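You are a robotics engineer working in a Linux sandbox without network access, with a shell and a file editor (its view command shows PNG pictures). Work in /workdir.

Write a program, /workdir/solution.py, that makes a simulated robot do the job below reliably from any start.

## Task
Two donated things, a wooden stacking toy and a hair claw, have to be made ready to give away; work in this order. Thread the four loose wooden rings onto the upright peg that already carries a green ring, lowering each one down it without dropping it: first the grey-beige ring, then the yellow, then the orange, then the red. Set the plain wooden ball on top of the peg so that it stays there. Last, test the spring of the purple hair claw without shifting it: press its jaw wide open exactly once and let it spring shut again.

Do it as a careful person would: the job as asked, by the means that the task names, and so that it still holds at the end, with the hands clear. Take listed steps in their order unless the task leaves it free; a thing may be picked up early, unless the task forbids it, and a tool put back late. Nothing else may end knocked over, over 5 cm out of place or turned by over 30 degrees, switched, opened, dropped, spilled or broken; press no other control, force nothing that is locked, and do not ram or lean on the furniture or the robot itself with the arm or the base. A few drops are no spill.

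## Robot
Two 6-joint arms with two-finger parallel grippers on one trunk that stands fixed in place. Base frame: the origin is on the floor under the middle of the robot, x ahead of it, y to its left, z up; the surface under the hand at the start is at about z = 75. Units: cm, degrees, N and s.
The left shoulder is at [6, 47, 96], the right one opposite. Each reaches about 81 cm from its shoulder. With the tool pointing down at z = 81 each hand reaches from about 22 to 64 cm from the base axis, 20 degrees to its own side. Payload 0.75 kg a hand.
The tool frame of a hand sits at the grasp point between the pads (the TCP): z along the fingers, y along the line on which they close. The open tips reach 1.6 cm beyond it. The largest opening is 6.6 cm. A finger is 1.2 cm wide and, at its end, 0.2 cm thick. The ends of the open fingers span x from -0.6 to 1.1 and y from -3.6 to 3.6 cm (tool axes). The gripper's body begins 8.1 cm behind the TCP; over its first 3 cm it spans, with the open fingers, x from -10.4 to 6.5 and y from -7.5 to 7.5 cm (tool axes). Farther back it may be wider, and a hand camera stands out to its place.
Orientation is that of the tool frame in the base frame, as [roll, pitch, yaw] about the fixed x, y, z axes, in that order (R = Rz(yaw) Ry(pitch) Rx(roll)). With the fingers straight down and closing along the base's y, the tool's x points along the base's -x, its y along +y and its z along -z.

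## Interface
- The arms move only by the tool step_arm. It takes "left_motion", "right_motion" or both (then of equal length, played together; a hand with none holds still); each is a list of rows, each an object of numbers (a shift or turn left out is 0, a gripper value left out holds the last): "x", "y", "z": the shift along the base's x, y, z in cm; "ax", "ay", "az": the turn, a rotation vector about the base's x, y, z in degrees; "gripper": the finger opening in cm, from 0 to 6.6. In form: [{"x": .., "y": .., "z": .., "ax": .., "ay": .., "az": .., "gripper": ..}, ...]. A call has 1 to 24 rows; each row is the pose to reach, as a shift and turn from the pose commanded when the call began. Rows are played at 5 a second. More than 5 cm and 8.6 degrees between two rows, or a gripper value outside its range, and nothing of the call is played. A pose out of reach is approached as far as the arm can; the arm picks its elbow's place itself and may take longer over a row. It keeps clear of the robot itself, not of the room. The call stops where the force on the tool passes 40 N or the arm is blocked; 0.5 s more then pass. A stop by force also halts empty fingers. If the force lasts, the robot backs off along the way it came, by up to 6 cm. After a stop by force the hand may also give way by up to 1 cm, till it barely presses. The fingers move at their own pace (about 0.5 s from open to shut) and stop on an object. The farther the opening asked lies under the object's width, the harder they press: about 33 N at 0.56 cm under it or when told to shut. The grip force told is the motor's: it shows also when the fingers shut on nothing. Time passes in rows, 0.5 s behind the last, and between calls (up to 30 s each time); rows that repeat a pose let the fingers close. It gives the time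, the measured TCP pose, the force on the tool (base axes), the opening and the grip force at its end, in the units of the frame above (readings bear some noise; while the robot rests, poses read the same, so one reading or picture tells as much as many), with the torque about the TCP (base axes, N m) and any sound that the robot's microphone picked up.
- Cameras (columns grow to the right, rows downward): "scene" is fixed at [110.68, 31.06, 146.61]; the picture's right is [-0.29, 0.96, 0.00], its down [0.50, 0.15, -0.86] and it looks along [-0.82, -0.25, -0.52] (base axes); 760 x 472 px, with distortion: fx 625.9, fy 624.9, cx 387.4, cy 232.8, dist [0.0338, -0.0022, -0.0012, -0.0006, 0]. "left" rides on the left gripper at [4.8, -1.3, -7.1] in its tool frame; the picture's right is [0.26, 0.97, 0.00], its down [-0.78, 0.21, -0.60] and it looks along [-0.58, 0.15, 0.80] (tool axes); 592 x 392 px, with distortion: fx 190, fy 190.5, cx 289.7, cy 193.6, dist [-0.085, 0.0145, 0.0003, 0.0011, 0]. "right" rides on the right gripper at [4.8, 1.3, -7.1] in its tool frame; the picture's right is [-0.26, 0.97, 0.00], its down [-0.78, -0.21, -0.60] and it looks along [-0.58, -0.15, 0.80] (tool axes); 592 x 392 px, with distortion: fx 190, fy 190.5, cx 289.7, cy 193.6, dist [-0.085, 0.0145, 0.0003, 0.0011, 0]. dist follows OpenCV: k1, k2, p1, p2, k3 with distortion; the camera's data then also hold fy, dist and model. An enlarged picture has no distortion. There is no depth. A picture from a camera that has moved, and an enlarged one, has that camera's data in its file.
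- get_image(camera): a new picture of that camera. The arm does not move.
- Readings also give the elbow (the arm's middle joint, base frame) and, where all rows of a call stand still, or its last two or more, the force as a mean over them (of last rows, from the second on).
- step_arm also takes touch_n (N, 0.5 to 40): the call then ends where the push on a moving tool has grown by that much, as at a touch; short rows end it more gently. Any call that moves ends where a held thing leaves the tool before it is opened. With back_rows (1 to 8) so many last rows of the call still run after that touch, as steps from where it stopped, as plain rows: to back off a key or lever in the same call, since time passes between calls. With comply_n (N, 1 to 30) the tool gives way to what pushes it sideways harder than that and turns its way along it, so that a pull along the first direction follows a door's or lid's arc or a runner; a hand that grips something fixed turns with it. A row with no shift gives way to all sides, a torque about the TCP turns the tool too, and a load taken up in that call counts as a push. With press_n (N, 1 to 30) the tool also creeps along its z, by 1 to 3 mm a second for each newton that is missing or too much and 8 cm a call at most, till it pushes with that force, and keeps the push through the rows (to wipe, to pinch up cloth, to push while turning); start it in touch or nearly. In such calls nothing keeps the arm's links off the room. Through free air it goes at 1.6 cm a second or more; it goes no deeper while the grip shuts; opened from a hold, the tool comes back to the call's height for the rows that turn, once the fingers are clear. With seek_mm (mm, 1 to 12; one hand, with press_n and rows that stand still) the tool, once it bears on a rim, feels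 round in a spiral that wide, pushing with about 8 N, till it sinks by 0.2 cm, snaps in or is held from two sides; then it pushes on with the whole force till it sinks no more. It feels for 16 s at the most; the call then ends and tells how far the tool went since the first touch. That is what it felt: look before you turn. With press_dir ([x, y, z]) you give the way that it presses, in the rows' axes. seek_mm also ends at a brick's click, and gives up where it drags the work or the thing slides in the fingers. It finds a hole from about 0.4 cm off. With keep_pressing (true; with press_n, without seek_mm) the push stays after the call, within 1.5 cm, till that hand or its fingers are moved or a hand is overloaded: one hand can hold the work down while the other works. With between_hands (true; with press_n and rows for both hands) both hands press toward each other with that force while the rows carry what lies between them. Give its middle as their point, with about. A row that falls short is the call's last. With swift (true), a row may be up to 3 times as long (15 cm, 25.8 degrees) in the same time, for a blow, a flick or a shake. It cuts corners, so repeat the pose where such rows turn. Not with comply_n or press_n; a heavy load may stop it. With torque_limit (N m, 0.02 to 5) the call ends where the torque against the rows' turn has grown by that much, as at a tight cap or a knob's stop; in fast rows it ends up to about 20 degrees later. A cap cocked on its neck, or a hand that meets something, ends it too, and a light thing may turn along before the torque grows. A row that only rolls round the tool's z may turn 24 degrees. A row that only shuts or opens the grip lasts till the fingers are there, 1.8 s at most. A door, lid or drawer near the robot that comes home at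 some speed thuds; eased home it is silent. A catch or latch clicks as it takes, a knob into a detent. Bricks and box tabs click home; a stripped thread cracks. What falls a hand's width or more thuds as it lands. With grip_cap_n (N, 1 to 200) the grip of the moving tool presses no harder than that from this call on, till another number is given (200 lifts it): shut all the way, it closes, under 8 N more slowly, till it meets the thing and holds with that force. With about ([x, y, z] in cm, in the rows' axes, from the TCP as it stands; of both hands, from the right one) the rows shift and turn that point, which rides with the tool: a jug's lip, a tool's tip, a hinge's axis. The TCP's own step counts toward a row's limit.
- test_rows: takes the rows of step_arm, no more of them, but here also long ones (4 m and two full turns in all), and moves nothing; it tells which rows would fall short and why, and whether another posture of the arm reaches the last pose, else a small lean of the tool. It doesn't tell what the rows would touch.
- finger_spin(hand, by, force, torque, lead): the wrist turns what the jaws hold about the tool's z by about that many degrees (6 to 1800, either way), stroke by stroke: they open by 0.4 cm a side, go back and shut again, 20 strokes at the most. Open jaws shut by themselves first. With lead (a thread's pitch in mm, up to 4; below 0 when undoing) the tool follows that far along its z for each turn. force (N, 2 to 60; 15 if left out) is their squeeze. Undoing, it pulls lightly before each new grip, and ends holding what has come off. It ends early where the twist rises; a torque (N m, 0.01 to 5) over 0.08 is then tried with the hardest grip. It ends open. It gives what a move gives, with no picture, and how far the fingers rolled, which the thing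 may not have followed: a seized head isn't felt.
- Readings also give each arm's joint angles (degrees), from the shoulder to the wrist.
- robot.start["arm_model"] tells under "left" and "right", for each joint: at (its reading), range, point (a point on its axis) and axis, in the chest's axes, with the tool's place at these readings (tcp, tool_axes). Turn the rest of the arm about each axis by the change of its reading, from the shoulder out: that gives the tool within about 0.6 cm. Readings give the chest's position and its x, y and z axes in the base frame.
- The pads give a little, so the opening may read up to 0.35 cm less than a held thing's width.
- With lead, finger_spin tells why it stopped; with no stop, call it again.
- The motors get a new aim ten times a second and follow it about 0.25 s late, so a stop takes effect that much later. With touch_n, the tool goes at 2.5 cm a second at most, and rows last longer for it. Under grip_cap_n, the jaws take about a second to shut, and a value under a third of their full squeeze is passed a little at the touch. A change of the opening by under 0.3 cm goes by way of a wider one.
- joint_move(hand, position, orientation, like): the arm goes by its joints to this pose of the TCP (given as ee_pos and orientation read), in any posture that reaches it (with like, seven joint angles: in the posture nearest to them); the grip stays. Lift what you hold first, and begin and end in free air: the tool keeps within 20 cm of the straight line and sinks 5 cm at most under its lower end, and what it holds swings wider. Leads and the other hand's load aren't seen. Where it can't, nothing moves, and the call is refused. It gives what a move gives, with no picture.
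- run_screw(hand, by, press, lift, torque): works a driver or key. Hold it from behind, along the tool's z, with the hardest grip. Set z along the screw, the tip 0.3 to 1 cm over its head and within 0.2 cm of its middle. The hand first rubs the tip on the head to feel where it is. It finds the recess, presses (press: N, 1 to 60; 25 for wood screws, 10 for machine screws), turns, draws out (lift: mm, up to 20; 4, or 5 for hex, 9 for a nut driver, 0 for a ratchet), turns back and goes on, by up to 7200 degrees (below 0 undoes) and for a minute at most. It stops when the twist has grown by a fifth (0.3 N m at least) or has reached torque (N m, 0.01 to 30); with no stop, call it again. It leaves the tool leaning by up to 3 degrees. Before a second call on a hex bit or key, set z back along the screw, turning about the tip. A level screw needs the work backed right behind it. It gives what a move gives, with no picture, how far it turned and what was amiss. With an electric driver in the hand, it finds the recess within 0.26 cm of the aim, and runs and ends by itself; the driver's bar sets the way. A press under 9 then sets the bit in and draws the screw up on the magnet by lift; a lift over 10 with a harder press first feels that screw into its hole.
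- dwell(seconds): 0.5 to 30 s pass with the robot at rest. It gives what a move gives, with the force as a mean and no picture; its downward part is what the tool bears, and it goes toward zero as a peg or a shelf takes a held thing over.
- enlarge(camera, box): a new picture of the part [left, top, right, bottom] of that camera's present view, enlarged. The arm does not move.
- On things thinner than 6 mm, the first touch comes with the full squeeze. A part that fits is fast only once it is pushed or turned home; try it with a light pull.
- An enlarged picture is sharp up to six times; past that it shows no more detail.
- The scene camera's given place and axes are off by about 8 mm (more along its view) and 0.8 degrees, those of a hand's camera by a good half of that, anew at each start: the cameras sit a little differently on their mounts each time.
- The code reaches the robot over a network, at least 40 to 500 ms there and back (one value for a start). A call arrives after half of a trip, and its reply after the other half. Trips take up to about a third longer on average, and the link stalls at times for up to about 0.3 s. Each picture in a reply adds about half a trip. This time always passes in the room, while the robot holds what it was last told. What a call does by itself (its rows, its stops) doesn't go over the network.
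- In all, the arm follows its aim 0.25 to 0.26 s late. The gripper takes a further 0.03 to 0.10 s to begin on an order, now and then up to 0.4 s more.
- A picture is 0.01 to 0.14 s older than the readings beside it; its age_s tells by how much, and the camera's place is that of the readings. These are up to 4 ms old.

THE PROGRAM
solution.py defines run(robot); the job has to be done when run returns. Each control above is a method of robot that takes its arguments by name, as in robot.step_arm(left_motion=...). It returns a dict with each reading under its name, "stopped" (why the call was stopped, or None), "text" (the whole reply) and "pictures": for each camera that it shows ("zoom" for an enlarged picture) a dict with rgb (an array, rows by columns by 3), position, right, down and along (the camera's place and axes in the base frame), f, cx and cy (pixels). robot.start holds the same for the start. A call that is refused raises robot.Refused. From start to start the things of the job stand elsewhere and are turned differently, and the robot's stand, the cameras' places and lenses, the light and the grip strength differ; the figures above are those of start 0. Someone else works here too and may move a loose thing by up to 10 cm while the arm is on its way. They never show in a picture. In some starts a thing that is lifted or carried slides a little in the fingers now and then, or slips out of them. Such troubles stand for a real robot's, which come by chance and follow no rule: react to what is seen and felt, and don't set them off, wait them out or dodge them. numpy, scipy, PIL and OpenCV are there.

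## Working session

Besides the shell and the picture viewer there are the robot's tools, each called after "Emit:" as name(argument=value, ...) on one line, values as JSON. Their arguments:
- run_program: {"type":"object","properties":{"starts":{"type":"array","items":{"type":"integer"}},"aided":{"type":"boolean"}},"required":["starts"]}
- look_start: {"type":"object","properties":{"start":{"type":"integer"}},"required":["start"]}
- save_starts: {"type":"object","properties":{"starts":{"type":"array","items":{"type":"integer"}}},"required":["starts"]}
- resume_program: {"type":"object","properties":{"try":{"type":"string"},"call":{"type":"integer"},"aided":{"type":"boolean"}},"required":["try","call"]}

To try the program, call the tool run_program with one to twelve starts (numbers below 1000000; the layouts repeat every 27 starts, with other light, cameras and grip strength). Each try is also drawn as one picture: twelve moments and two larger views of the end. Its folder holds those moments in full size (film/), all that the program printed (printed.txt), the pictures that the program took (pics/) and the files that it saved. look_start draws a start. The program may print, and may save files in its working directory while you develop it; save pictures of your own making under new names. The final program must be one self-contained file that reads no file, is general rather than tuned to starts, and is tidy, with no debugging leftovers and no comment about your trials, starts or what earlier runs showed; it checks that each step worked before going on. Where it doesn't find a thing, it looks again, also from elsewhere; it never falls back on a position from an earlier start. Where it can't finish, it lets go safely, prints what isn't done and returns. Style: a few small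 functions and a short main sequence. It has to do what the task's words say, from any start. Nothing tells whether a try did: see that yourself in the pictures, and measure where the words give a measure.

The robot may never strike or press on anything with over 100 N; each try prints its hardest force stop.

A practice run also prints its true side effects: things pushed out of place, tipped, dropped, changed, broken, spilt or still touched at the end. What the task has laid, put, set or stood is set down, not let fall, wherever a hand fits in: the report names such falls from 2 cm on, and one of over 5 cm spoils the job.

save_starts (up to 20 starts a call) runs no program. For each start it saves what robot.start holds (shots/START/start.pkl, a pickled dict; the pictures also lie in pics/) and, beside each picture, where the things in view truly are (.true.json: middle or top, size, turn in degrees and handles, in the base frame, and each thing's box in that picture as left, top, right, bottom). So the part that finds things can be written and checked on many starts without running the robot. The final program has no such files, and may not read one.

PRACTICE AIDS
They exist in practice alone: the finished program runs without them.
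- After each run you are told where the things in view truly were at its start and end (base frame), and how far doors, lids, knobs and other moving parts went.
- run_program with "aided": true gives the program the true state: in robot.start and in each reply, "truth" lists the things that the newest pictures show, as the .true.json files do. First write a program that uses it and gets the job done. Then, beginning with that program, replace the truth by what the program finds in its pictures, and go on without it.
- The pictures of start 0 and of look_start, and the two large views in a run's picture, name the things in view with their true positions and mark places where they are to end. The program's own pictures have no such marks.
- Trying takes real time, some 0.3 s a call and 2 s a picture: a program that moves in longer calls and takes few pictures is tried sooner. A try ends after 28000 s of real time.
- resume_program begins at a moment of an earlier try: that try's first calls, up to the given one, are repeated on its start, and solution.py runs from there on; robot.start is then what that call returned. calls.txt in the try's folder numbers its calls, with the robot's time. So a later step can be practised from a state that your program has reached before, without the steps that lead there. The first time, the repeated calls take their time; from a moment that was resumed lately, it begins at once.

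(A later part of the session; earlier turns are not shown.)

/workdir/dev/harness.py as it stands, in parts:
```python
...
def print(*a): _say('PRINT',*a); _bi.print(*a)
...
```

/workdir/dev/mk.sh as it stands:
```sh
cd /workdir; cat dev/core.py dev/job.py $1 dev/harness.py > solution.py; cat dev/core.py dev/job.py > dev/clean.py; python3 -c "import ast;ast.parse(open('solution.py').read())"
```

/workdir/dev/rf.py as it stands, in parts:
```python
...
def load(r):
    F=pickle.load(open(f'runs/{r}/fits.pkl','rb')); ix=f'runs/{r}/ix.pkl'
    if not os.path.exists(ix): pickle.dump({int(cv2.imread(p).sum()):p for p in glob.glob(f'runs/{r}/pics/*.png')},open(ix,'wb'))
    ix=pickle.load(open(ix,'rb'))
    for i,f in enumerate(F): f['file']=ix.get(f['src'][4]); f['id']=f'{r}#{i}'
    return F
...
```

Emit:
run_program(starts=[1000,1001,1002,1003,1004,1005,1006,1007,1008,1009,1010,1011])

```text
start 1000: the program ran to its end; ended at 392 s after 295 calls; force stops 0; side effects: none; picture: runs/040_start1000/film.png
truly, at the start (base frame, cm): stacking ring middle [58.2, -15.8, 75.9], turned -144.0 degrees; stacking peg middle [34.0, -23.0, 81.3], turned -90.0 degrees; stacking ring middle [37.0, -13.0, 75.9], turned -90.0 degrees; stacking ring middle [27.7, -32.1, 75.9], turned 46.0 degrees; stacking ring middle [24.3, -22.6, 75.9], turned 22.0 degrees; wooden ball middle [52.3, -2.1, 77.2], turned 76.0 degrees; hair claw jaw middle [30.8, 0.0, 76.7], turned to -0.0 degrees (shut 0.0, open 60.0); hair claw middle [28.4, 0.0, 77.2], turned -90.0 degrees; gift box lid middle [49.9, 27.0, 83.9], turned -88.0 degrees; stacking ring middle [34.0, -23.0, 77.7], turned -90.0 degrees; gift box middle [49.9, 27.0, 79.8], turned -88.0 degrees; nail polish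 bottle cap middle [48.1, -56.7, 79.5], turned -90.0 degrees
truly, at the end (base frame, cm): stacking ring middle [33.7, -23.1, 79.6], turned -144.0 degrees; stacking peg middle [33.9, -23.0, 81.3], turned -90.0 degrees; stacking ring middle [33.7, -23.0, 81.4], turned 4.0 degrees; stacking ring middle [33.9, -22.9, 83.3], turned -28.0 degrees; stacking ring middle [33.7, -23.0, 85.1], turned -92.0 degrees; wooden ball middle [33.8, -22.9, 88.3], turned 72.0 degrees; hair claw jaw middle [30.9, 0.2, 76.7], turned to -0.0 degrees (shut 0.0, open 60.0); hair claw middle [28.4, 0.2, 77.2], turned -90.0 degrees; stacking ring middle [33.9, -23.0, 77.7], turned -90.0 degrees; gift box lid middle [49.9, 27.0, 83.9], turned -88.0 degrees; packing card middle [42.0, 59.0, 75.0], turned -90.0 degrees; ink pad middle [54.0, 55.0, 75.8], turned -90.0 degrees; gift box middle [49.9, 27.0, 79.8], turned -88.0 degrees; rubber stamp middle [52.0, 65.0, 78.9], turned -90.0 degrees; song book middle [51.1, -33.0, 75.6], turned -102.0 degrees
truly, parts that move: hair claw jaw turns from 0 (shut) to 60 (open) degrees: -0 at the start, -0 to 60 on the way, -0 at the end; rear wheels turns from 0 (shut) to 360 (open) degrees: -0 at the start, -0 to -0 on the way, -0 at the end; front wheels turns from 0 (shut) to 360 (open) degrees: -0 at the start, -0 to -0 on the way, -0 at the end

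start 1001: the program ran to its end; ended at 381 s after 208 calls; force stops 0; side effects: none; picture: runs/040_start1001/film.png
truly, at the start (base frame, cm): stacking ring middle [52.7, -18.2, 75.9], turned -160.0 degrees; stacking peg middle [39.0, -23.0, 81.3], turned -90.0 degrees; stacking ring middle [42.0, -13.0, 75.9], turned -90.0 degrees; stacking ring middle [38.0, -32.8, 75.9], turned 19.0 degrees; stacking ring middle [30.2, -22.2, 75.9], turned 24.0 degrees; wooden ball middle [49.2, 4.4, 77.2], turned 150.0 degrees; hair claw jaw middle [35.8, 0.0, 76.7], turned to -0.0 degrees (shut 0.0, open 60.0); hair claw middle [33.4, 0.0, 77.2], turned -90.0 degrees; stacking ring middle [39.0, -23.0, 77.7], turned -90.0 degrees; nail polish bottle cap middle [53.1, -56.7, 79.5], turned -90.0 degrees; nail polish bottle cap middle [50.1, -61.8, 79.5], turned -90.0 degrees; nail polish bottle cap middle [52.5, -59.7, 79.5], turned -90.0 degrees; nail polish bottle cap middle [47.7, -63.9, 79.5], turned -90.0 degrees; rice cake bag middle [33.6, -63.9, 76.4], turned -167.0 degrees; song book middle [56.1, -33.0, 75.6], turned -102.0 degrees; gift box lid middle [54.9, 27.0, 83.9], turned -88.0 degrees
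truly, at the end (base frame, cm): stacking ring middle [38.9, -23.2, 79.6], turned -179.0 degrees; stacking peg middle [38.9, -23.1, 81.3], turned -90.0 degrees; stacking ring middle [38.7, -23.1, 81.4], turned -99.0 degrees; stacking ring middle [38.8, -23.2, 83.3], turned -37.0 degrees; stacking ring middle [38.8, -23.2, 85.1], turned 93.0 degrees; wooden ball middle [38.8, -23.1, 88.3], turned 133.0 degrees; hair claw jaw middle [35.9, 0.2, 76.7], turned to -0.0 degrees (shut 0.0, open 60.0); hair claw middle [33.5, 0.2, 77.2], turned -90.0 degrees; stacking ring middle [38.9, -23.1, 77.7], turned -90.0 degrees; gift box lid middle [54.9, 27.0, 83.9], turned -88.0 degrees; packing card middle [47.0, 59.0, 75.0], turned -90.0 degrees; gift box middle [54.9, 27.0, 79.8], turned -88.0 degrees; rubber stamp middle [57.0, 65.0, 78.9], turned -90.0 degrees; song book middle [56.1, -33.0, 75.6], turned -102.0 degrees
truly, parts that move: hair claw jaw turns from 0 (shut) to 60 (open) degrees: -0 at the start, -0 to 60 on the way, -0 at the end; rear wheels turns from 0 (shut) to 360 (open) degrees: -0 at the start, -0 to -0 on the way, -0 at the end; front wheels turns from 0 (shut) to 360 (open) degrees: -0 at the start, -0 to -0 on the way, -0 at the end

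start 1002: the program ran to its end; ended at 447 s after 259 calls; force stops 0; side effects: none; picture: runs/040_start1002/film.png
truly, at the start (base frame, cm): stacking ring middle [59.1, -22.6, 75.9], turned -118.0 degrees; stacking peg middle [44.0, -28.0, 81.3], turned -90.0 degrees; stacking ring middle [45.9, -19.2, 75.9], turned -103.0 degrees; stacking ring middle [39.6, -38.0, 75.9], turned -126.0 degrees; stacking ring middle [34.3, -29.5, 75.9], turned 87.0 degrees; wooden ball middle [57.9, -0.5, 77.2], turned 164.0 degrees; hair claw jaw middle [40.8, -5.0, 76.7], turned to -0.0 degrees (shut 0.0, open 60.0); packing card middle [52.0, 54.0, 75.0], turned -90.0 degrees; stacking ring middle [44.0, -28.0, 77.7], turned -90.0 degrees; nail polish bottle cap middle [58.1, -61.7, 79.5], turned -90.0 degrees; gift box lid middle [59.9, 22.0, 83.9], turned -88.0 degrees; rice cake bag middle [38.6, -68.9, 76.4], turned -167.0 degrees; ink pad middle [64.0, 50.0, 75.8], turned -90.0 degrees; rubber stamp middle [62.0, 60.0, 78.9], turned -90.0 degrees; nail polish bottle cap middle [57.5, -64.7, 79.5], turned -90.0 degrees; nail polish bottle cap middle [62.3, -60.5, 79.5], turned -90.0 degrees
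truly, at the end (base frame, cm): stacking ring middle [43.8, -28.1, 79.6], turned -136.0 degrees; stacking peg middle [43.9, -28.0, 81.3], turned -90.0 degrees; stacking ring middle [43.7, -28.1, 81.4], turned -12.0 degrees; stacking ring middle [43.8, -28.1, 83.3], turned 174.0 degrees; stacking ring middle [44.0, -28.0, 85.1], turned 140.0 degrees; wooden ball middle [44.0, -28.0, 88.3], turned 156.0 degrees; hair claw jaw middle [40.8, -4.9, 76.7], turned to -0.0 degrees (shut 0.0, open 60.0); hair claw middle [38.4, -4.9, 77.2], turned -90.0 degrees; stacking ring middle [43.9, -28.0, 77.7], turned -90.0 degrees; gift box lid middle [59.9, 22.0, 83.9], turned -88.0 degrees; packing card middle [52.0, 54.0, 75.0], turned -90.0 degrees; gift box middle [59.9, 22.0, 79.8], turned -88.0 degrees; ink pad middle [64.0, 50.0, 75.8], turned -90.0 degrees; rubber stamp middle [62.0, 60.0, 78.9], turned -90.0 degrees; song book middle [61.1, -38.0, 75.6], turned -102.0 degrees
truly, parts that move: hair claw jaw turns from 0 (shut) to 60 (open) degrees: -0 at the start, -0 to 60 on the way, -0 at the end; rear wheels turns from 0 (shut) to 360 (open) degrees: -0 at the start, -0 to -0 on the way, -0 at the end; front wheels turns from 0 (shut) to 360 (open) degrees: -0 at the start, -0 to -0 on the way, -0 at the end
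Trying again: cannot make out the ball in the hand.
Trying again: cannot make out the ball in the hand.

start 1003: the program ran to its end; ended at 422 s after 217 calls; force stops 0; side effects: none; picture: runs/040_start1003/film.png
truly, at the start (base frame, cm): stacking ring middle [50.4, -15.5, 75.9], turned -153.0 degrees; stacking peg middle [38.5, -22.2, 81.3], turned 140.0 degrees; stacking ring middle [40.7, -11.5, 75.9], turned -120.0 degrees; stacking ring middle [39.1, -32.4, 75.9], turned 96.0 degrees; stacking ring middle [28.3, -19.9, 75.9], turned -91.0 degrees; wooden ball middle [59.2, -17.6, 77.2], turned 94.0 degrees; hair claw jaw middle [35.8, 0.0, 76.7], turned to -0.0 degrees (shut 0.0, open 60.0); hair claw middle [33.4, 0.0, 77.2], turned -90.0 degrees; nail polish bottle cap middle [53.1, -56.7, 79.5], turned -90.0 degrees; nail polish bottle cap middle [57.3, -55.5, 79.5], turned -90.0 degrees; nail polish bottle cap middle [52.5, -59.7, 79.5], turned -90.0 degrees; nail polish bottle cap middle [55.8, -58.2, 79.5], turned -90.0 degrees; nail polish bottle cap middle [50.1, -61.8, 79.5], turned -90.0 degrees; nail polish bottle cap middle [47.7, -63.9, 79.5], turned -90.0 degrees; nail polish bottle middle [53.1, -56.7, 78.6], turned -90.0 degrees; nail polish bottle middle [57.3, -55.5, 78.6], turned -90.0 degrees
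truly, at the end (base frame, cm): stacking ring middle [38.6, -22.1, 79.6], turned -120.0 degrees; stacking peg middle [38.5, -22.2, 81.3], turned 140.0 degrees; stacking ring middle [38.5, -22.1, 81.4], turned -128.0 degrees; stacking ring middle [38.7, -22.1, 83.3], turned 40.0 degrees; stacking ring middle [38.6, -22.1, 85.1], turned -34.0 degrees; wooden ball middle [38.5, -22.1, 88.3], turned 104.0 degrees; hair claw jaw middle [35.7, 0.2, 76.7], turned to -0.0 degrees (shut 0.0, open 60.0); hair claw middle [33.3, 0.2, 77.2], turned -90.0 degrees; stacking ring middle [38.5, -22.2, 77.7], turned 140.0 degrees; gift box lid middle [54.9, 27.0, 83.9], turned -88.0 degrees; packing card middle [47.0, 59.0, 75.0], turned -90.0 degrees; ink pad middle [59.0, 55.0, 75.8], turned -90.0 degrees; gift box middle [54.9, 27.0, 79.8], turned -88.0 degrees; rubber stamp middle [57.0, 65.0, 78.9], turned -90.0 degrees; kitchen scale tare button middle [68.4, 51.5, 76.9], slid to -0.0 (shut 0.0, open 0.2); song book middle [56.1, -33.0, 75.6], turned -102.0 degrees
truly, parts that move: hair claw jaw turns from 0 (shut) to 60 (open) degrees: -0 at the start, -0 to 60 on the way, -0 at the end; kitchen scale tare button slides from 0 (shut) to 2 (open) mm: -0 at the start, -0 to -0 on the way, -0 at the end; rear wheels turns from 0 (shut) to 360 (open) degrees: -0 at the start, -0 to -0 on the way, -0 at the end; front wheels turns from 0 (shut) to 360 (open) degrees: -0 at the start, -0 to -0 on the way, -0 at the end

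start 1004: the program ran to its end; ended at 367 s after 219 calls; force stops 0; side effects: none; picture: runs/040_start1004/film.png
truly, at the start (base frame, cm): stacking ring middle [51.2, -21.7, 75.9], turned 96.0 degrees; stacking peg middle [39.8, -26.6, 81.3], turned -175.0 degrees; stacking ring middle [42.0, -18.0, 75.9], turned -90.0 degrees; stacking ring middle [35.5, -36.5, 75.9], turned -63.0 degrees; stacking ring middle [30.5, -27.7, 75.9], turned 126.0 degrees; wooden ball middle [55.4, -3.7, 77.2], turned 147.0 degrees; hair claw jaw middle [35.8, -5.0, 76.7], turned to -0.0 degrees (shut 0.0, open 60.0); hair claw middle [33.4, -5.0, 77.2], turned -90.0 degrees; stacking ring middle [39.8, -26.6, 77.7], turned -175.0 degrees; gift box lid middle [54.9, 22.0, 83.9], turned -88.0 degrees; gift box middle [54.9, 22.0, 79.8], turned -88.0 degrees
truly, at the end (base frame, cm): stacking ring middle [39.7, -26.8, 79.6], turned 129.0 degrees; stacking peg middle [39.7, -26.6, 81.3], turned -175.0 degrees; stacking ring middle [39.6, -26.7, 81.4], turned 13.0 degrees; stacking ring middle [39.7, -26.7, 83.3], turned -146.0 degrees; stacking ring middle [39.6, -26.8, 85.1], turned -171.0 degrees; wooden ball middle [39.7, -26.6, 88.3], turned 137.0 degrees; hair claw jaw middle [36.1, -4.8, 76.7], turned to -0.0 degrees (shut 0.0, open 60.0); hair claw middle [33.7, -4.9, 77.2], turned -89.0 degrees; stacking ring middle [39.7, -26.6, 77.7], turned -175.0 degrees; packing card middle [47.0, 54.0, 75.0], turned -90.0 degrees; gift box lid middle [54.9, 22.0, 83.9], turned -88.0 degrees; ink pad middle [59.0, 50.0, 75.8], turned -90.0 degrees; rubber stamp middle [57.0, 60.0, 78.9], turned -90.0 degrees; gift box middle [54.9, 22.0, 79.8],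 turned -88.0 degrees; song book middle [56.1, -38.0, 75.6], turned -102.0 degrees
truly, parts that move: hair claw jaw turns from 0 (shut) to 60 (open) degrees: -0 at the start, -0 to 60 on the way, -0 at the end; rear wheels turns from 0 (shut) to 360 (open) degrees: -0 at the start, -0 to -0 on the way, -0 at the end; front wheels turns from 0 (shut) to 360 (open) degrees: -0 at the start, -0 to -0 on the way, -0 at the end

start 1005: the program ran to its end; ended at 388 s after 218 calls; force stops 0; side effects: none; picture: runs/040_start1005/film.png
truly, at the start (base frame, cm): stacking ring middle [60.0, -14.6, 75.9], turned 13.0 degrees; stacking peg middle [38.0, -22.2, 81.3], turned 126.0 degrees; stacking ring middle [42.0, -13.0, 75.9], turned -90.0 degrees; stacking ring middle [36.3, -32.0, 75.9], turned 4.0 degrees; stacking ring middle [26.9, -22.1, 75.9], turned -111.0 degrees; wooden ball middle [44.6, 1.8, 77.2], turned -128.0 degrees; hair claw jaw middle [35.8, 0.0, 76.7], turned to -0.0 degrees (shut 0.0, open 60.0); hair claw middle [33.4, 0.0, 77.2], turned -90.0 degrees; nail polish bottle cap middle [53.1, -56.7, 79.5], turned -90.0 degrees; stacking ring middle [38.0, -22.2, 77.7], turned 126.0 degrees; nail polish bottle cap middle [52.5, -59.7, 79.5], turned -90.0 degrees; nail polish bottle cap middle [50.1, -61.8, 79.5], turned -90.0 degrees; nail polish bottle cap middle [47.7, -63.9, 79.5], turned -90.0 degrees; nail polish bottle cap middle [57.3, -55.5, 79.5], turned -90.0 degrees; nail polish bottle cap middle [55.8, -58.2, 79.5], turned -90.0 degrees; nail polish bottle middle [53.1, -56.7, 78.6], turned -90.0 degrees
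truly, at the end (base frame, cm): stacking ring middle [38.2, -22.2, 79.6], turned 61.0 degrees; stacking peg middle [38.0, -22.2, 81.3], turned 126.0 degrees; stacking ring middle [38.2, -22.1, 81.4], turned 15.0 degrees; stacking ring middle [38.2, -22.3, 83.3], turned -66.0 degrees; stacking ring middle [38.2, -22.2, 85.1], turned -41.0 degrees; wooden ball middle [38.1, -22.2, 88.3], turned -142.0 degrees; hair claw jaw middle [36.1, 0.0, 76.7], turned to -0.0 degrees (shut 0.0, open 60.0); hair claw middle [33.7, 0.0, 77.2], turned -89.0 degrees; stacking ring middle [38.1, -22.2, 77.7], turned 126.0 degrees; gift box lid middle [54.9, 27.0, 83.9], turned -88.0 degrees; packing card middle [47.0, 59.0, 75.0], turned -90.0 degrees; gift box middle [54.9, 27.0, 79.8], turned -88.0 degrees; rubber stamp middle [57.0, 65.0, 78.9], turned -90.0 degrees; song book middle [56.1, -33.0, 75.6], turned -102.0 degrees
truly, parts that move: hair claw jaw turns from 0 (shut) to 60 (open) degrees: -0 at the start, -0 to 60 on the way, -0 at the end; rear wheels turns from 0 (shut) to 360 (open) degrees: -0 at the start, -0 to -0 on the way, -0 at the end; front wheels turns from 0 (shut) to 360 (open) degrees: -0 at the start, -0 to -0 on the way, -0 at the end

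start 1006: the program ran to its end; ended at 404 s after 231 calls; force stops 0; side effects: none; picture: runs/040_start1006/film.png
truly, at the start (base frame, cm): stacking ring middle [50.8, -15.9, 75.9], turned 6.0 degrees; stacking peg middle [36.4, -23.7, 81.3], turned -145.0 degrees; stacking ring middle [38.5, -10.5, 75.9], turned -88.0 degrees; stacking ring middle [34.6, -34.4, 75.9], turned -120.0 degrees; stacking ring middle [23.8, -20.4, 75.9], turned 153.0 degrees; wooden ball middle [38.5, -2.6, 77.2], turned -60.0 degrees; hair claw jaw middle [30.8, 0.0, 76.7], turned to -0.0 degrees (shut 0.0, open 60.0); gift box lid middle [49.9, 27.0, 83.9], turned -88.0 degrees; packing card middle [42.0, 59.0, 75.0], turned -90.0 degrees; ink pad middle [54.0, 55.0, 75.8], turned -90.0 degrees; rubber stamp middle [52.0, 65.0, 78.9], turned -90.0 degrees; gift box middle [49.9, 27.0, 79.8], turned -88.0 degrees; kitchen scale tare button middle [63.4, 51.5, 76.9], slid to -0.0 (shut 0.0, open 0.2); stacking ring middle [36.4, -23.7, 77.7], turned -145.0 degrees; kitchen scale middle [72.0, 57.0, 75.9], turned -90.0 degrees
truly, at the end (base frame, cm): stacking ring middle [36.3, -23.8, 79.6], turned 29.0 degrees; stacking peg middle [36.4, -23.7, 81.3], turned -145.0 degrees; stacking ring middle [36.3, -23.7, 81.4], turned -108.0 degrees; stacking ring middle [36.2, -23.7, 83.3], turned 175.0 degrees; stacking ring middle [36.2, -23.7, 85.1], turned 54.0 degrees; wooden ball middle [36.3, -23.8, 88.3], turned -44.0 degrees; hair claw jaw middle [30.8, 0.1, 76.7], turned to -0.0 degrees (shut 0.0, open 60.0); hair claw middle [28.3, 0.1, 77.2], turned -92.0 degrees; stacking ring middle [36.4, -23.7, 77.7], turned -145.0 degrees; gift box lid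 middle [49.9, 27.0, 83.9], turned -88.0 degrees; packing card middle [42.0, 59.0, 75.0], turned -90.0 degrees; ink pad middle [54.0, 55.0, 75.8], turned -90.0 degrees; gift box middle [49.9, 27.0, 79.8], turned -88.0 degrees; rubber stamp middle [52.0, 65.0, 78.9], turned -90.0 degrees; kitchen scale tare button middle [63.4, 51.5, 76.9], slid to -0.0 (shut 0.0, open 0.2); song book middle [51.1, -33.0, 75.6], turned -102.0 degrees
truly, parts that move: hair claw jaw turns from 0 (shut) to 60 (open) degrees: -0 at the start, -0 to 60 on the way, -0 at the end; kitchen scale tare button slides from 0 (shut) to 2 (open) mm: -0 at the start, -0 to -0 on the way, -0 at the end; rear wheels turns from 0 (shut) to 360 (open) degrees: -0 at the start, -0 to -0 on the way, -0 at the end; front wheels turns from 0 (shut) to 360 (open) degrees: -0 at the start, -0 to -0 on the way, -0 at the end

start 1007: the program ran to its end; ended at 415 s after 310 calls; force stops 0; side effects: none; picture: runs/040_start1007/film.png
truly, at the start (base frame, cm): stacking ring middle [49.9, -15.9, 75.9], turned -171.0 degrees; stacking peg middle [34.4, -24.5, 81.3], turned 165.0 degrees; stacking ring middle [39.6, -10.9, 75.9], turned -29.0 degrees; stacking ring middle [37.1, -33.4, 75.9], turned -178.0 degrees; stacking ring middle [25.1, -20.8, 75.9], turned 15.0 degrees; wooden ball middle [47.9, 3.8, 77.2], turned 20.0 degrees; hair claw jaw middle [30.8, 0.0, 76.7], turned to -0.0 degrees (shut 0.0, open 60.0); hair claw middle [28.4, 0.0, 77.2], turned -90.0 degrees; nail polish bottle cap middle [48.1, -56.7, 79.5], turned -90.0 degrees; nail polish bottle cap middle [47.5, -59.7, 79.5], turned -90.0 degrees; nail polish bottle cap middle [52.3, -55.5, 79.5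], turned -90.0 degrees; nail polish bottle cap middle [45.1, -61.8, 79.5], turned -90.0 degrees; nail polish bottle cap middle [50.8, -58.2, 79.5], turned -90.0 degrees; nail polish bottle cap middle [42.7, -63.9, 79.5], turned -90.0 degrees; nail polish bottle middle [48.1, -56.7, 78.6], turned -90.0 degrees; nail polish bottle middle [47.5, -59.7, 78.6], turned -90.0 degrees
truly, at the end (base frame, cm): stacking ring middle [34.4, -24.5, 79.6], turned -160.0 degrees; stacking peg middle [34.4, -24.5, 81.3], turned 165.0 degrees; stacking ring middle [34.4, -24.7, 81.4], turned 1.0 degrees; stacking ring middle [34.3, -24.7, 83.3], turned 126.0 degrees; stacking ring middle [34.4, -24.7, 85.1], turned 88.0 degrees; wooden ball middle [34.4, -24.7, 88.3], turned 6.0 degrees; hair claw jaw middle [30.8, 0.1, 76.7], turned to -0.0 degrees (shut 0.0, open 60.0); hair claw middle [28.3, 0.0, 77.2], turned -90.0 degrees; stacking ring middle [34.4, -24.5, 77.7], turned 165.0 degrees; gift box lid middle [49.9, 27.0, 83.9], turned -88.0 degrees; packing card middle [42.0, 59.0, 75.0], turned -90.0 degrees; ink pad middle [54.0, 55.0, 75.8], turned -90.0 degrees; gift box middle [49.9, 27.0, 79.8], turned -88.0 degrees; rubber stamp middle [52.0, 65.0, 78.9], turned -90.0 degrees; song book middle [51.1, -33.0, 75.6], turned -102.0 degrees
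truly, parts that move: hair claw jaw turns from 0 (shut) to 60 (open) degrees: -0 at the start, -0 to 60 on the way, -0 at the end; rear wheels turns from 0 (shut) to 360 (open) degrees: -0 at the start, -0 to -0 on the way, -0 at the end; front wheels turns from 0 (shut) to 360 (open) degrees: -0 at the start, -0 to -0 on the way, -0 at the end
Trying again: the grey-beige ring is not where it was.

start 1008: the program ran to its end; ended at 479 s after 219 calls; force stops 0; side effects: none; picture: runs/040_start1008/film.png
truly, at the start (base frame, cm): stacking ring middle [60.2, -18.1, 75.9], turned -148.0 degrees; stacking peg middle [39.0, -24.8, 81.3], turned -40.0 degrees; stacking ring middle [42.0, -13.0, 75.9], turned -90.0 degrees; stacking ring middle [37.1, -36.3, 75.9], turned 164.0 degrees; stacking ring middle [28.7, -26.9, 75.9], turned 171.0 degrees; wooden ball middle [54.6, -5.3, 77.2], turned 89.0 degrees; hair claw jaw middle [35.8, 0.0, 76.7], turned to -0.0 degrees (shut 0.0, open 60.0); gift box lid middle [54.9, 27.0, 83.9], turned -88.0 degrees; packing card middle [47.0, 59.0, 75.0], turned -90.0 degrees; ink pad middle [59.0, 55.0, 75.8], turned -90.0 degrees; gift box middle [54.9, 27.0, 79.8], turned -88.0 degrees; rubber stamp middle [57.0, 65.0, 78.9], turned -90.0 degrees; kitchen scale tare button middle [68.4, 51.5, 76.9], slid to -0.0 (shut 0.0, open 0.2); stacking ring middle [39.0, -24.8, 77.7], turned -40.0 degrees
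truly, at the end (base frame, cm): stacking ring middle [39.1, -24.9, 79.6], turned 176.0 degrees; stacking peg middle [39.1, -24.8, 81.3], turned -40.0 degrees; stacking ring middle [39.1, -25.0, 81.4], turned -19.0 degrees; stacking ring middle [39.2, -25.0, 83.3], turned 100.0 degrees; stacking ring middle [39.2, -24.9, 85.1], turned -115.0 degrees; wooden ball middle [39.1, -24.8, 88.3], turned 61.0 degrees; hair claw jaw middle [35.9, 0.0, 76.7], turned to -0.0 degrees (shut 0.0, open 60.0); hair claw middle [33.5, 0.0, 77.2], turned -90.0 degrees; stacking ring middle [39.1, -24.8, 77.7], turned -40.0 degrees; gift box lid middle [54.9, 27.0, 83.9], turned -88.0 degrees; packing card middle [47.0, 59.0, 75.0], turned -90.0 degrees; gift box middle [54.9, 27.0, 79.8], turned -88.0 degrees; ink pad middle [59.0, 55.0, 75.8], turned -90.0 degrees; rubber stamp middle [57.0, 65.0, 78.9], turned -90.0 degrees; kitchen scale tare button middle [68.4, 51.5, 76.9], slid to -0.0 (shut 0.0, open 0.2); song book middle [56.1, -33.0, 75.6], turned -102.0 degrees
truly, parts that move: hair claw jaw turns from 0 (shut) to 60 (open) degrees: -0 at the start, -0 to 60 on the way, -0 at the end; kitchen scale tare button slides from 0 (shut) to 2 (open) mm: -0 at the start, -0 to -0 on the way, -0 at the end; front wheels turns from 0 (shut) to 360 (open) degrees: -0 at the start, -0 to -0 on the way, -0 at the end; rear wheels turns from 0 (shut) to 360 (open) degrees: -0 at the start, -0 to -0 on the way, -0 at the end

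start 1009: the program ran to its end; ended at 346 s after 227 calls; force stops 0; side effects: none; picture: runs/040_start1009/film.png
truly, at the start (base frame, cm): stacking ring middle [53.7, -22.8, 75.9], turned 74.0 degrees; stacking peg middle [34.0, -28.0, 81.3], turned -90.0 degrees; stacking ring middle [37.5, -18.7, 75.9], turned 33.0 degrees; stacking ring middle [32.9, -36.9, 75.9], turned 100.0 degrees; stacking ring middle [24.1, -30.7, 75.9], turned 105.0 degrees; wooden ball middle [56.4, -7.6, 77.2], turned 89.0 degrees; hair claw jaw middle [30.8, -5.0, 76.7], turned to -0.0 degrees (shut 0.0, open 60.0); stacking ring middle [34.0, -28.0, 77.7], turned -90.0 degrees; packing card middle [42.0, 54.0, 75.0], turned -90.0 degrees; ink pad middle [54.0, 50.0, 75.8], turned -90.0 degrees; rubber stamp middle [52.0, 60.0, 78.9], turned -90.0 degrees; gift box lid middle [49.9, 22.0, 83.9], turned -88.0 degrees; kitchen scale tare button middle [63.4, 46.5, 76.9], slid to -0.0 (shut 0.0, open 0.2); song book middle [51.1, -38.0, 75.6], turned -102.0 degrees; gift box middle [49.9, 22.0, 79.8], turned -88.0 degrees; hair claw middle [28.4, -5.0, 77.2], turned -90.0 degrees
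truly, at the end (base frame, cm): stacking ring middle [33.8, -28.2, 79.6], turned 91.0 degrees; stacking peg middle [33.9, -28.1, 81.3], turned -90.0 degrees; stacking ring middle [33.8, -28.2, 81.4], turned 138.0 degrees; stacking ring middle [33.9, -28.1, 83.3], turned 35.0 degrees; stacking ring middle [33.9, -28.2, 85.1], turned -22.0 degrees; wooden ball middle [34.0, -28.1, 88.3], turned 85.0 degrees; hair claw jaw middle [30.7, -4.8, 76.7], turned to -0.0 degrees (shut 0.0, open 60.0); hair claw middle [28.3, -4.7, 77.2], turned -90.0 degrees; stacking ring middle [33.9, -28.1, 77.7], turned -90.0 degrees; packing card middle [42.0, 54.0, 75.0], turned -90.0 degrees; ink pad middle [54.0, 50.0, 75.8], turned -90.0 degrees; gift box lid middle [49.9, 22.0, 83.9], turned -88.0 degrees; rubber stamp middle [52.0, 60.0, 78.9], turned -90.0 degrees; gift box middle [49.9, 22.0, 79.8], turned -88.0 degrees; kitchen scale tare button middle [63.4, 46.5, 76.9], slid to -0.0 (shut 0.0, open 0.2); song book middle [51.1, -38.0, 75.6], turned -102.0 degrees
truly, parts that move: hair claw jaw turns from 0 (shut) to 60 (open) degrees: -0 at the start, -0 to 60 on the way, -0 at the end; kitchen scale tare button slides from 0 (shut) to 2 (open) mm: -0 at the start, -0 to -0 on the way, -0 at the end; rear wheels turns from 0 (shut) to 360 (open) degrees: -0 at the start, -0 to -0 on the way, -0 at the end; front wheels turns from 0 (shut) to 360 (open) degrees: -0 at the start, -0 to -0 on the way, -0 at the end

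start 1010: the program ran to its end; ended at 371 s after 224 calls; force stops 0; side effects: none; picture: runs/040_start1010/film.png
truly, at the start (base frame, cm): stacking ring middle [51.6, -16.8, 75.9], turned -53.0 degrees; stacking peg middle [39.0, -23.0, 81.3], turned -90.0 degrees; stacking ring middle [41.2, -14.8, 75.9], turned -91.0 degrees; stacking ring middle [38.5, -34.4, 75.9], turned -24.0 degrees; stacking ring middle [31.1, -24.4, 75.9], turned 178.0 degrees; wooden ball middle [43.1, 4.1, 77.2], turned -176.0 degrees; hair claw jaw middle [35.8, 0.0, 76.7], turned to -0.0 degrees (shut 0.0, open 60.0); hair claw middle [33.4, 0.0, 77.2], turned -90.0 degrees; stacking ring middle [39.0, -23.0, 77.7], turned -90.0 degrees; gift box lid middle [54.9, 27.0, 83.9], turned -88.0 degrees; nail polish bottle cap middle [53.1, -56.7, 79.5], turned -90.0 degrees; song book middle [56.1, -33.0, 75.6], turned -102.0 degrees; nail polish bottle cap middle [52.5, -59.7, 79.5], turned -90.0 degrees; nail polish bottle cap middle [50.1, -61.8, 79.5], turned -90.0 degrees; nail polish bottle cap middle [47.7, -63.9, 79.5], turned -90.0 degrees; rice cake bag middle [33.6, -63.9, 76.4], turned -167.0 degrees
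truly, at the end (base frame, cm): stacking ring middle [38.9, -23.2, 79.6], turned -31.0 degrees; stacking peg middle [39.0, -23.0, 81.3], turned -90.0 degrees; stacking ring middle [38.8, -23.1, 81.4], turned 23.0 degrees; stacking ring middle [38.8, -23.2, 83.3], turned -77.0 degrees; stacking ring middle [38.8, -23.2, 85.1], turned -128.0 degrees; wooden ball middle [39.0, -23.1, 88.3], turned 167.0 degrees; hair claw jaw middle [35.8, 0.1, 76.7], turned to -0.0 degrees (shut 0.0, open 60.0); hair claw middle [33.3, 0.1, 77.2], turned -90.0 degrees; stacking ring middle [39.0, -23.0, 77.7], turned -90.0 degrees; gift box lid middle [54.9, 27.0, 83.9], turned -88.0 degrees; packing card middle [47.0, 59.0, 75.0], turned -90.0 degrees; ink pad middle [59.0, 55.0, 75.8], turned -90.0 degrees; gift box middle [54.9, 27.0, 79.8], turned -88.0 degrees; rubber stamp middle [57.0, 65.0, 78.9], turned -90.0 degrees; song book middle [56.1, -33.0, 75.6], turned -102.0 degrees
truly, parts that move: hair claw jaw turns from 0 (shut) to 60 (open) degrees: -0 at the start, -0 to 60 on the way, -0 at the end; rear wheels turns from 0 (shut) to 360 (open) degrees: -0 at the start, -0 to -0 on the way, -0 at the end; front wheels turns from 0 (shut) to 360 (open) degrees: -0 at the start, -0 to -0 on the way, -0 at the end

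start 1011: the program ran to its end; ended at 361 s after 218 calls; force stops 0; side effects: none; picture: runs/040_start1011/film.png
truly, at the start (base frame, cm): stacking ring middle [62.2, -16.6, 75.9], turned -170.0 degrees; stacking peg middle [42.7, -22.8, 81.3], turned 72.0 degrees; stacking ring middle [47.4, -11.9, 75.9], turned -98.0 degrees; stacking ring middle [37.0, -32.9, 75.9], turned 17.0 degrees; stacking ring middle [30.6, -22.3, 75.9], turned -55.0 degrees; wooden ball middle [50.5, 3.8, 77.2], turned 2.0 degrees; hair claw jaw middle [40.8, 0.0, 76.7], turned to -0.0 degrees (shut 0.0, open 60.0); hair claw middle [38.4, 0.0, 77.2], turned -90.0 degrees; stacking ring middle [42.7, -22.8, 77.7], turned 72.0 degrees; gift box lid middle [59.9, 27.0, 83.9], turned -88.0 degrees
truly, at the end (base frame, cm): stacking ring middle [42.8, -22.8, 79.6], turned -155.0 degrees; stacking peg middle [42.7, -22.8, 81.3], turned 72.0 degrees; stacking ring middle [42.7, -22.7, 81.4], turned -108.0 degrees; stacking ring middle [42.9, -22.7, 83.3], turned -54.0 degrees; stacking ring middle [42.9, -22.6, 85.1], turned 14.0 degrees; wooden ball middle [42.9, -22.8, 88.3], turned -14.0 degrees; hair claw jaw middle [41.1, 0.4, 76.7], turned to -0.0 degrees (shut 0.0, open 60.0); hair claw middle [38.7, 0.4, 77.2], turned -91.0 degrees; stacking ring middle [42.7, -22.8, 77.7], turned 72.0 degrees; gift box lid middle [59.9, 27.0, 83.9], turned -88.0 degrees; packing card middle [52.0, 59.0, 75.0], turned -90.0 degrees; gift box middle [59.9, 27.0, 79.8], turned -88.0 degrees; ink pad middle [64.0, 55.0, 75.8], turned -90.0 degrees; rubber stamp middle [62.0, 65.0, 78.9], turned -90.0 degrees; song book middle [61.1, -33.0, 75.6], turned -102.0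 degrees
truly, parts that move: hair claw jaw turns from 0 (shut) to 60 (open) degrees: -0 at the start, -0 to 60 on the way, -0 at the end; rear wheels turns from 0 (shut) to 360 (open) degrees: -0 at the start, -0 to -0 on the way, -0 at the end; front wheels turns from 0 (shut) to 360 (open) degrees: -0 at the start, -0 to -0 on the way, -0 at the end
```

```bash
cd /workdir; tail -n 95 runs/040_start1002/calls.txt | tr '\n' ';' | cut -c1-2600; echo; cat dev/cp.py; ls runs/040_start1002/pics | tail -70 | grep png | tr '\n' ' '; ls dev
```

```text
165 276.7 s step_arm;166 276.8 s enlarge;167 279.5 s step_arm;168 281.2 s step_arm;169 282.8 s step_arm;170 284.4 s step_arm;171 284.6 s enlarge;172 286.7 s step_arm;173 288.3 s step_arm;174 290.1 s step_arm;175 291.8 s step_arm;176 291.9 s enlarge;177 295.0 s step_arm;178 299.3 s step_arm;179 302.0 s joint_move;180 305.5 s joint_move;181 305.7 s enlarge;182 309.9 s joint_move;183 310.0 s test_rows;184 312.4 s joint_move;185 312.5 s enlarge;186 315.7 s joint_move;187 319.1 s joint_move;188 319.2 s enlarge;189 323.4 s joint_move;190 323.5 s test_rows;191 325.9 s joint_move;192 326.0 s enlarge;193 330.0 s test_rows;194 331.6 s joint_move;195 335.2 s step_arm;196 338.1 s step_arm;197 340.7 s step_arm;198 342.3 s step_arm;199 346.4 s step_arm;200 348.4 s joint_move;201 348.6 s enlarge;202 352.3 s test_rows;203 354.2 s joint_move;204 354.3 s enlarge;205 355.2 s enlarge;206 358.1 s step_arm;207 359.8 s step_arm;208 359.9 s enlarge;209 362.2 s step_arm;210 362.3 s enlarge;211 365.3 s step_arm;212 365.4 s enlarge;213 367.2 s step_arm;214 367.3 s enlarge;215 370.6 s step_arm;216 374.6 s step_arm;217 376.5 s joint_move;218 379.8 s joint_move;219 380.0 s enlarge;220 384.0 s joint_move;221 384.1 s test_rows;222 386.4 s joint_move;223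 386.5 s enlarge;224 389.7 s step_arm;225 391.5 s step_arm;226 391.6 s enlarge;227 395.0 s step_arm;228 396.6 s step_arm;229 398.3 s step_arm;230 398.4 s enlarge;231 402.6 s step_arm;232 402.8 s enlarge;233 406.0 s step_arm;234 406.1 s enlarge;235 409.0 s step_arm;236 411.7 s step_arm;237 412.7 s joint_move;238 412.8 s enlarge;239 415.4 s test_rows;240 417.1 s joint_move;241 417.2 s enlarge;242 418.1 s enlarge;243 420.8 s step_arm;244 422.4 s step_arm;245 422.6 s enlarge;246 424.8 s step_arm;247 426.4 s step_arm;248 426.5 s enlarge;249 429.3 s step_arm;250 429.4 s enlarge;251 431.5 s step_arm;252 433.1 s step_arm;253 434.8 s step_arm;254 434.9 s enlarge;255 437.0 s step_arm;256 438.6 s step_arm;257 443.1 s step_arm;258 443.2 s enlarge;259 447.3 s step_arm;

import sys,glob,cv2,numpy as np
# usage: cp.py run "calls" cols width : montage of the pictures of those calls
run=sys.argv[1]; calls=[int(c) for c in sys.argv[2].split(',')]; cols=int(sys.argv[3]); w=int(sys.argv[4])
pc=[int(l.split()[0]) for l in open(run+'/calls.txt') if l.split()[-1] in('enlarge','get_image') and l.split()[0].isdigit()]
fs=[f for f in sorted(glob.glob(run+'/pics/*.png')) if not f.split('/')[-1].startswith('000')]
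print(len(pc),len(fs)); fs=fs[-len(pc):]
ims=[]
for c in calls:
    im=cv2.imread(fs[pc.index(c)]); s=w/max(im.shape[:2]); im=cv2.resize(im,None,fx=s,fy=s,interpolation=cv2.INTER_AREA); t=np.zeros((w,w,3),np.uint8); t[:im.shape[0],:im.shape[1]]=im
    cv2.putText(t,f'c{c}',(4,20),0,.6,(0,0,255),2); ims.append(t); print(c,fs[pc.index(c)])
while len(ims)%cols: ims.append(ims[0]*0)
cv2.imwrite('view/a.png',np.vstack([np.hstack(ims[i:i+cols]) for i in range(0,len(ims),cols)]))
177_zoom.png 179_zoom.png 182_zoom.png 186_zoom.png 189_zoom.png 190_zoom.png 194_zoom.png 197_zoom.png 203_zoom.png 208_zoom.png 214_zoom.png 218_zoom.png 222_zoom.png 226_zoom.png 236_zoom.png 240_zoom.png 241_zoom.png 244_zoom.png 246_zoom.png 248_zoom.png 250_zoom.png 256_zoom.png 260_zoom.png 263_zoom.png 268_zoom.png 270_zoom.png 272_zoom.png 276_zoom.png 280_zoom.png 281_zoom.png 284_zoom.png 287_zoom.png 289_zoom.png 293_zoom.png 298_zoom.png al.py
base.py
bench.py
bo.sh
claw_geo.py
clean.py
col.py
core.py
core_v3.py
cp.py
e1.py
e2.py
e3.py
e4.py
ed.py
final_v1.py
final_v2.py
final_v4.py
final_v4pre.py
fing.py
fing2.py
fp.py
fp2.py
fr.py
geo1.py
harness.py
hb.py
hb2.py
ims.py
job.py
job_v3.py
kin.py
lay.py
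mask.py
mk.sh
mont.py
mounts.py
o.sh
off.py
pnp.py
rf.py
scan.py
scan2.py
seat.py
show.py
sum.py
t_ball.py
t_clear.py
t_find.py
t_slide.py
tint.py
tint2.pkl
tint2.py
tint3.py
tint4.py
vis.py
when.py
x_ball.py
x_ball2.py
x_claw.py
x_drop.py
x_rows.py
x_tilt.py
```

View /workdir/runs/040_start1002/film.png

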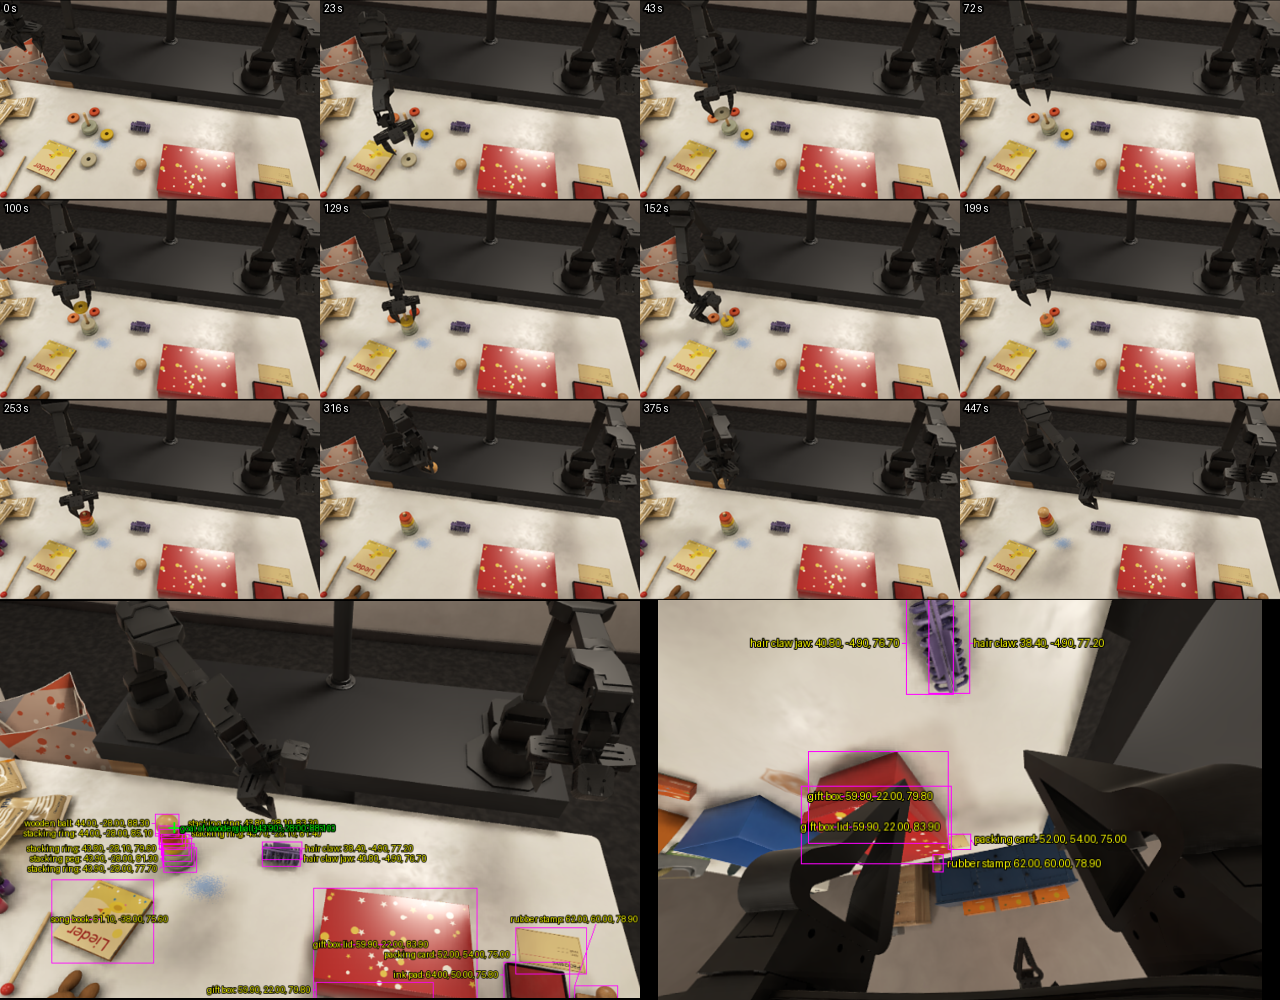

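```bash
cd /workdir; python3 dev/cp.py runs/040_start1002 "176,181,185,192,223,226" 3 430
```

```text
91 91
176 runs/040_start1002/pics/208_zoom.png
181 runs/040_start1002/pics/214_zoom.png
185 runs/040_start1002/pics/218_zoom.png
192 runs/040_start1002/pics/226_zoom.png
223 runs/040_start1002/pics/260_zoom.png
226 runs/040_start1002/pics/263_zoom.png
```

View /workdir/view/a.png

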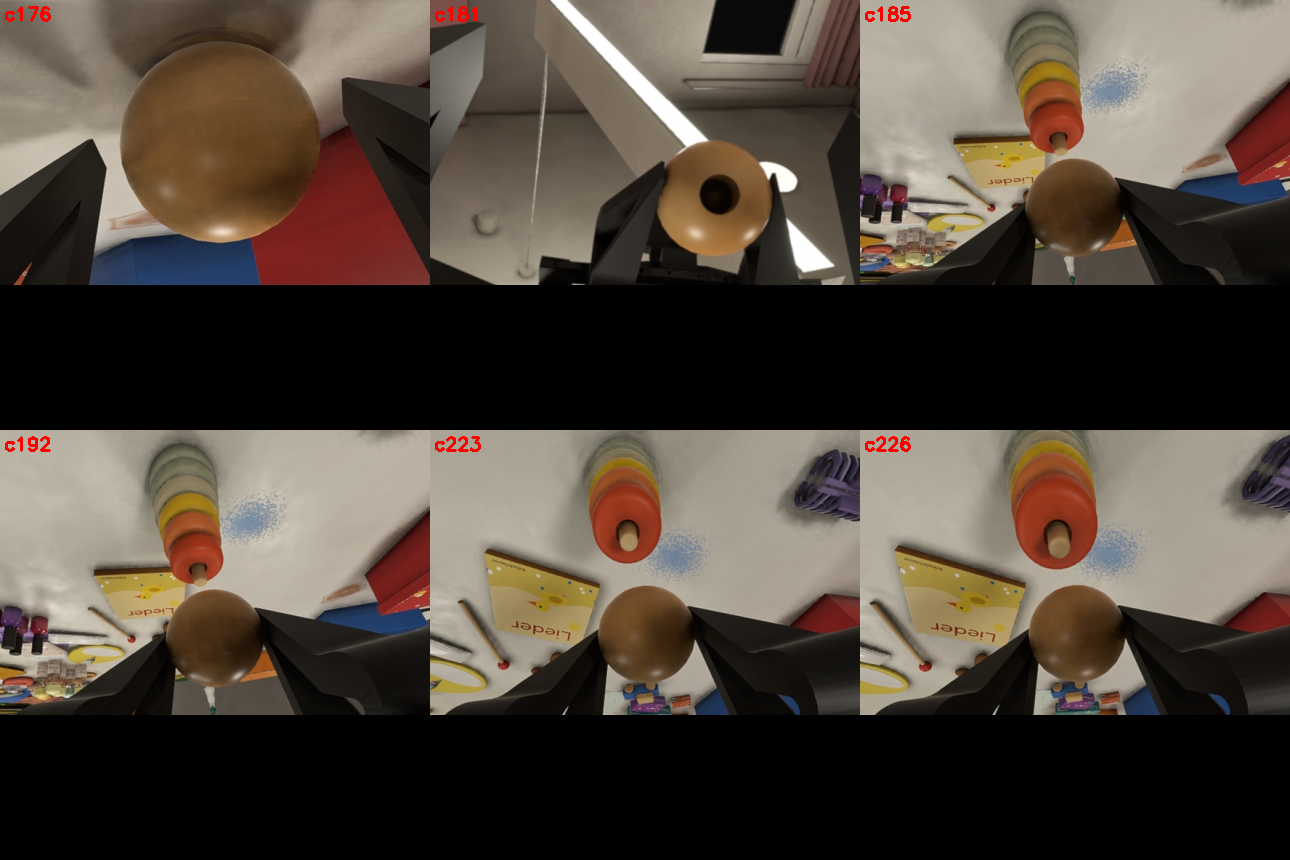

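```bash
cd /workdir; sh dev/mk.sh; python3 - <<'E'
import pickle,glob,numpy as np
S={}
for f in sorted(glob.glob('runs/0[23]*/fits.pkl')):
    if int(f[5:8])<25: continue
    for x in pickle.load(open(f,'rb')):
        if 'score' in x and 'look_past_load' in x.get('by',[]) and x['name']!='peg' and not x['k']:
            S.setdefault(x['name'],[]).append((round(x['score'],2),round(x['share'],2),f.split('/')[1]))
for n,v in S.items(): print(n,len(v),np.percentile([a[0] for a in v],[1,5,25,50]),sorted(v)[:8])
E
```

```text
grey-beige 238 [0.8137     0.83999997 0.87       0.98000002] [(np.float32(0.79), 0.78, '028_start111'), (np.float32(0.81), 0.8, '028_start121'), (np.float32(0.81), 0.8, '028_start123'), (np.float32(0.82), 0.81, '028_start111'), (np.float32(0.83), 0.82, '035_start42'), (np.float32(0.83), 0.82, '037_start44'), (np.float32(0.83), 0.83, '032_start221'), (np.float32(0.83), 0.84, '037_start47')]
yellow 233 [0.78919998 0.85000002 0.87       0.99000001] [(np.float32(0.71), 0.86, '027_start110'), (np.float32(0.71), 0.88, '027_start110'), (np.float32(0.77), 0.92, '027_start110'), (np.float32(0.83), 0.81, '028_start111'), (np.float32(0.83), 0.82, '027_start111'), (np.float32(0.83), 0.82, '028_start111'), (np.float32(0.84), 0.83, '027_start111'), (np.float32(0.84), 0.85, '039_start51')]
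orange 204 [0.8103     0.84149998 0.87       0.99000001] [(np.float32(0.78), 0.83, '027_start110'), (np.float32(0.79), 0.85, '027_start110'), (np.float32(0.81), 0.8, '028_start111'), (np.float32(0.82), 0.81, '027_start111'), (np.float32(0.83), 0.83, '028_start111'), (np.float32(0.83), 0.88, '028_start123'), (np.float32(0.84), 0.85, '032_start221'), (np.float32(0.84), 0.85, '035_start42')]
red 170 [0.80690001 0.82999998 0.95999998 0.995     ] [(np.float32(0.79), 0.77, '037_start44'), (np.float32(0.8), 0.78, '035_start40'), (np.float32(0.81), 0.79, '028_start121'), (np.float32(0.82), 0.8, '036_start44'), (np.float32(0.82), 0.81, '028_start111'), (np.float32(0.82), 0.81, '036_start45'), (np.float32(0.82), 0.81, '037_start46'), (np.float32(0.82), 0.81, '039_start49')]
ball 153 [0.69559999 0.81999999 0.91000003 0.94999999] [(np.float32(0.59), 0.48, '032_start221'), (np.float32(0.68), 0.54, '032_start221'), (np.float32(0.71), 0.72, '027_start111'), (np.float32(0.73), 0.7, '028_start111'), (np.float32(0.78), 0.92, '027_start110'), (np.float32(0.79), 0.95, '027_start110'), (np.float32(0.8), 0.8, '028_start111'), (np.float32(0.82), 0.88, '027_start111')]
```

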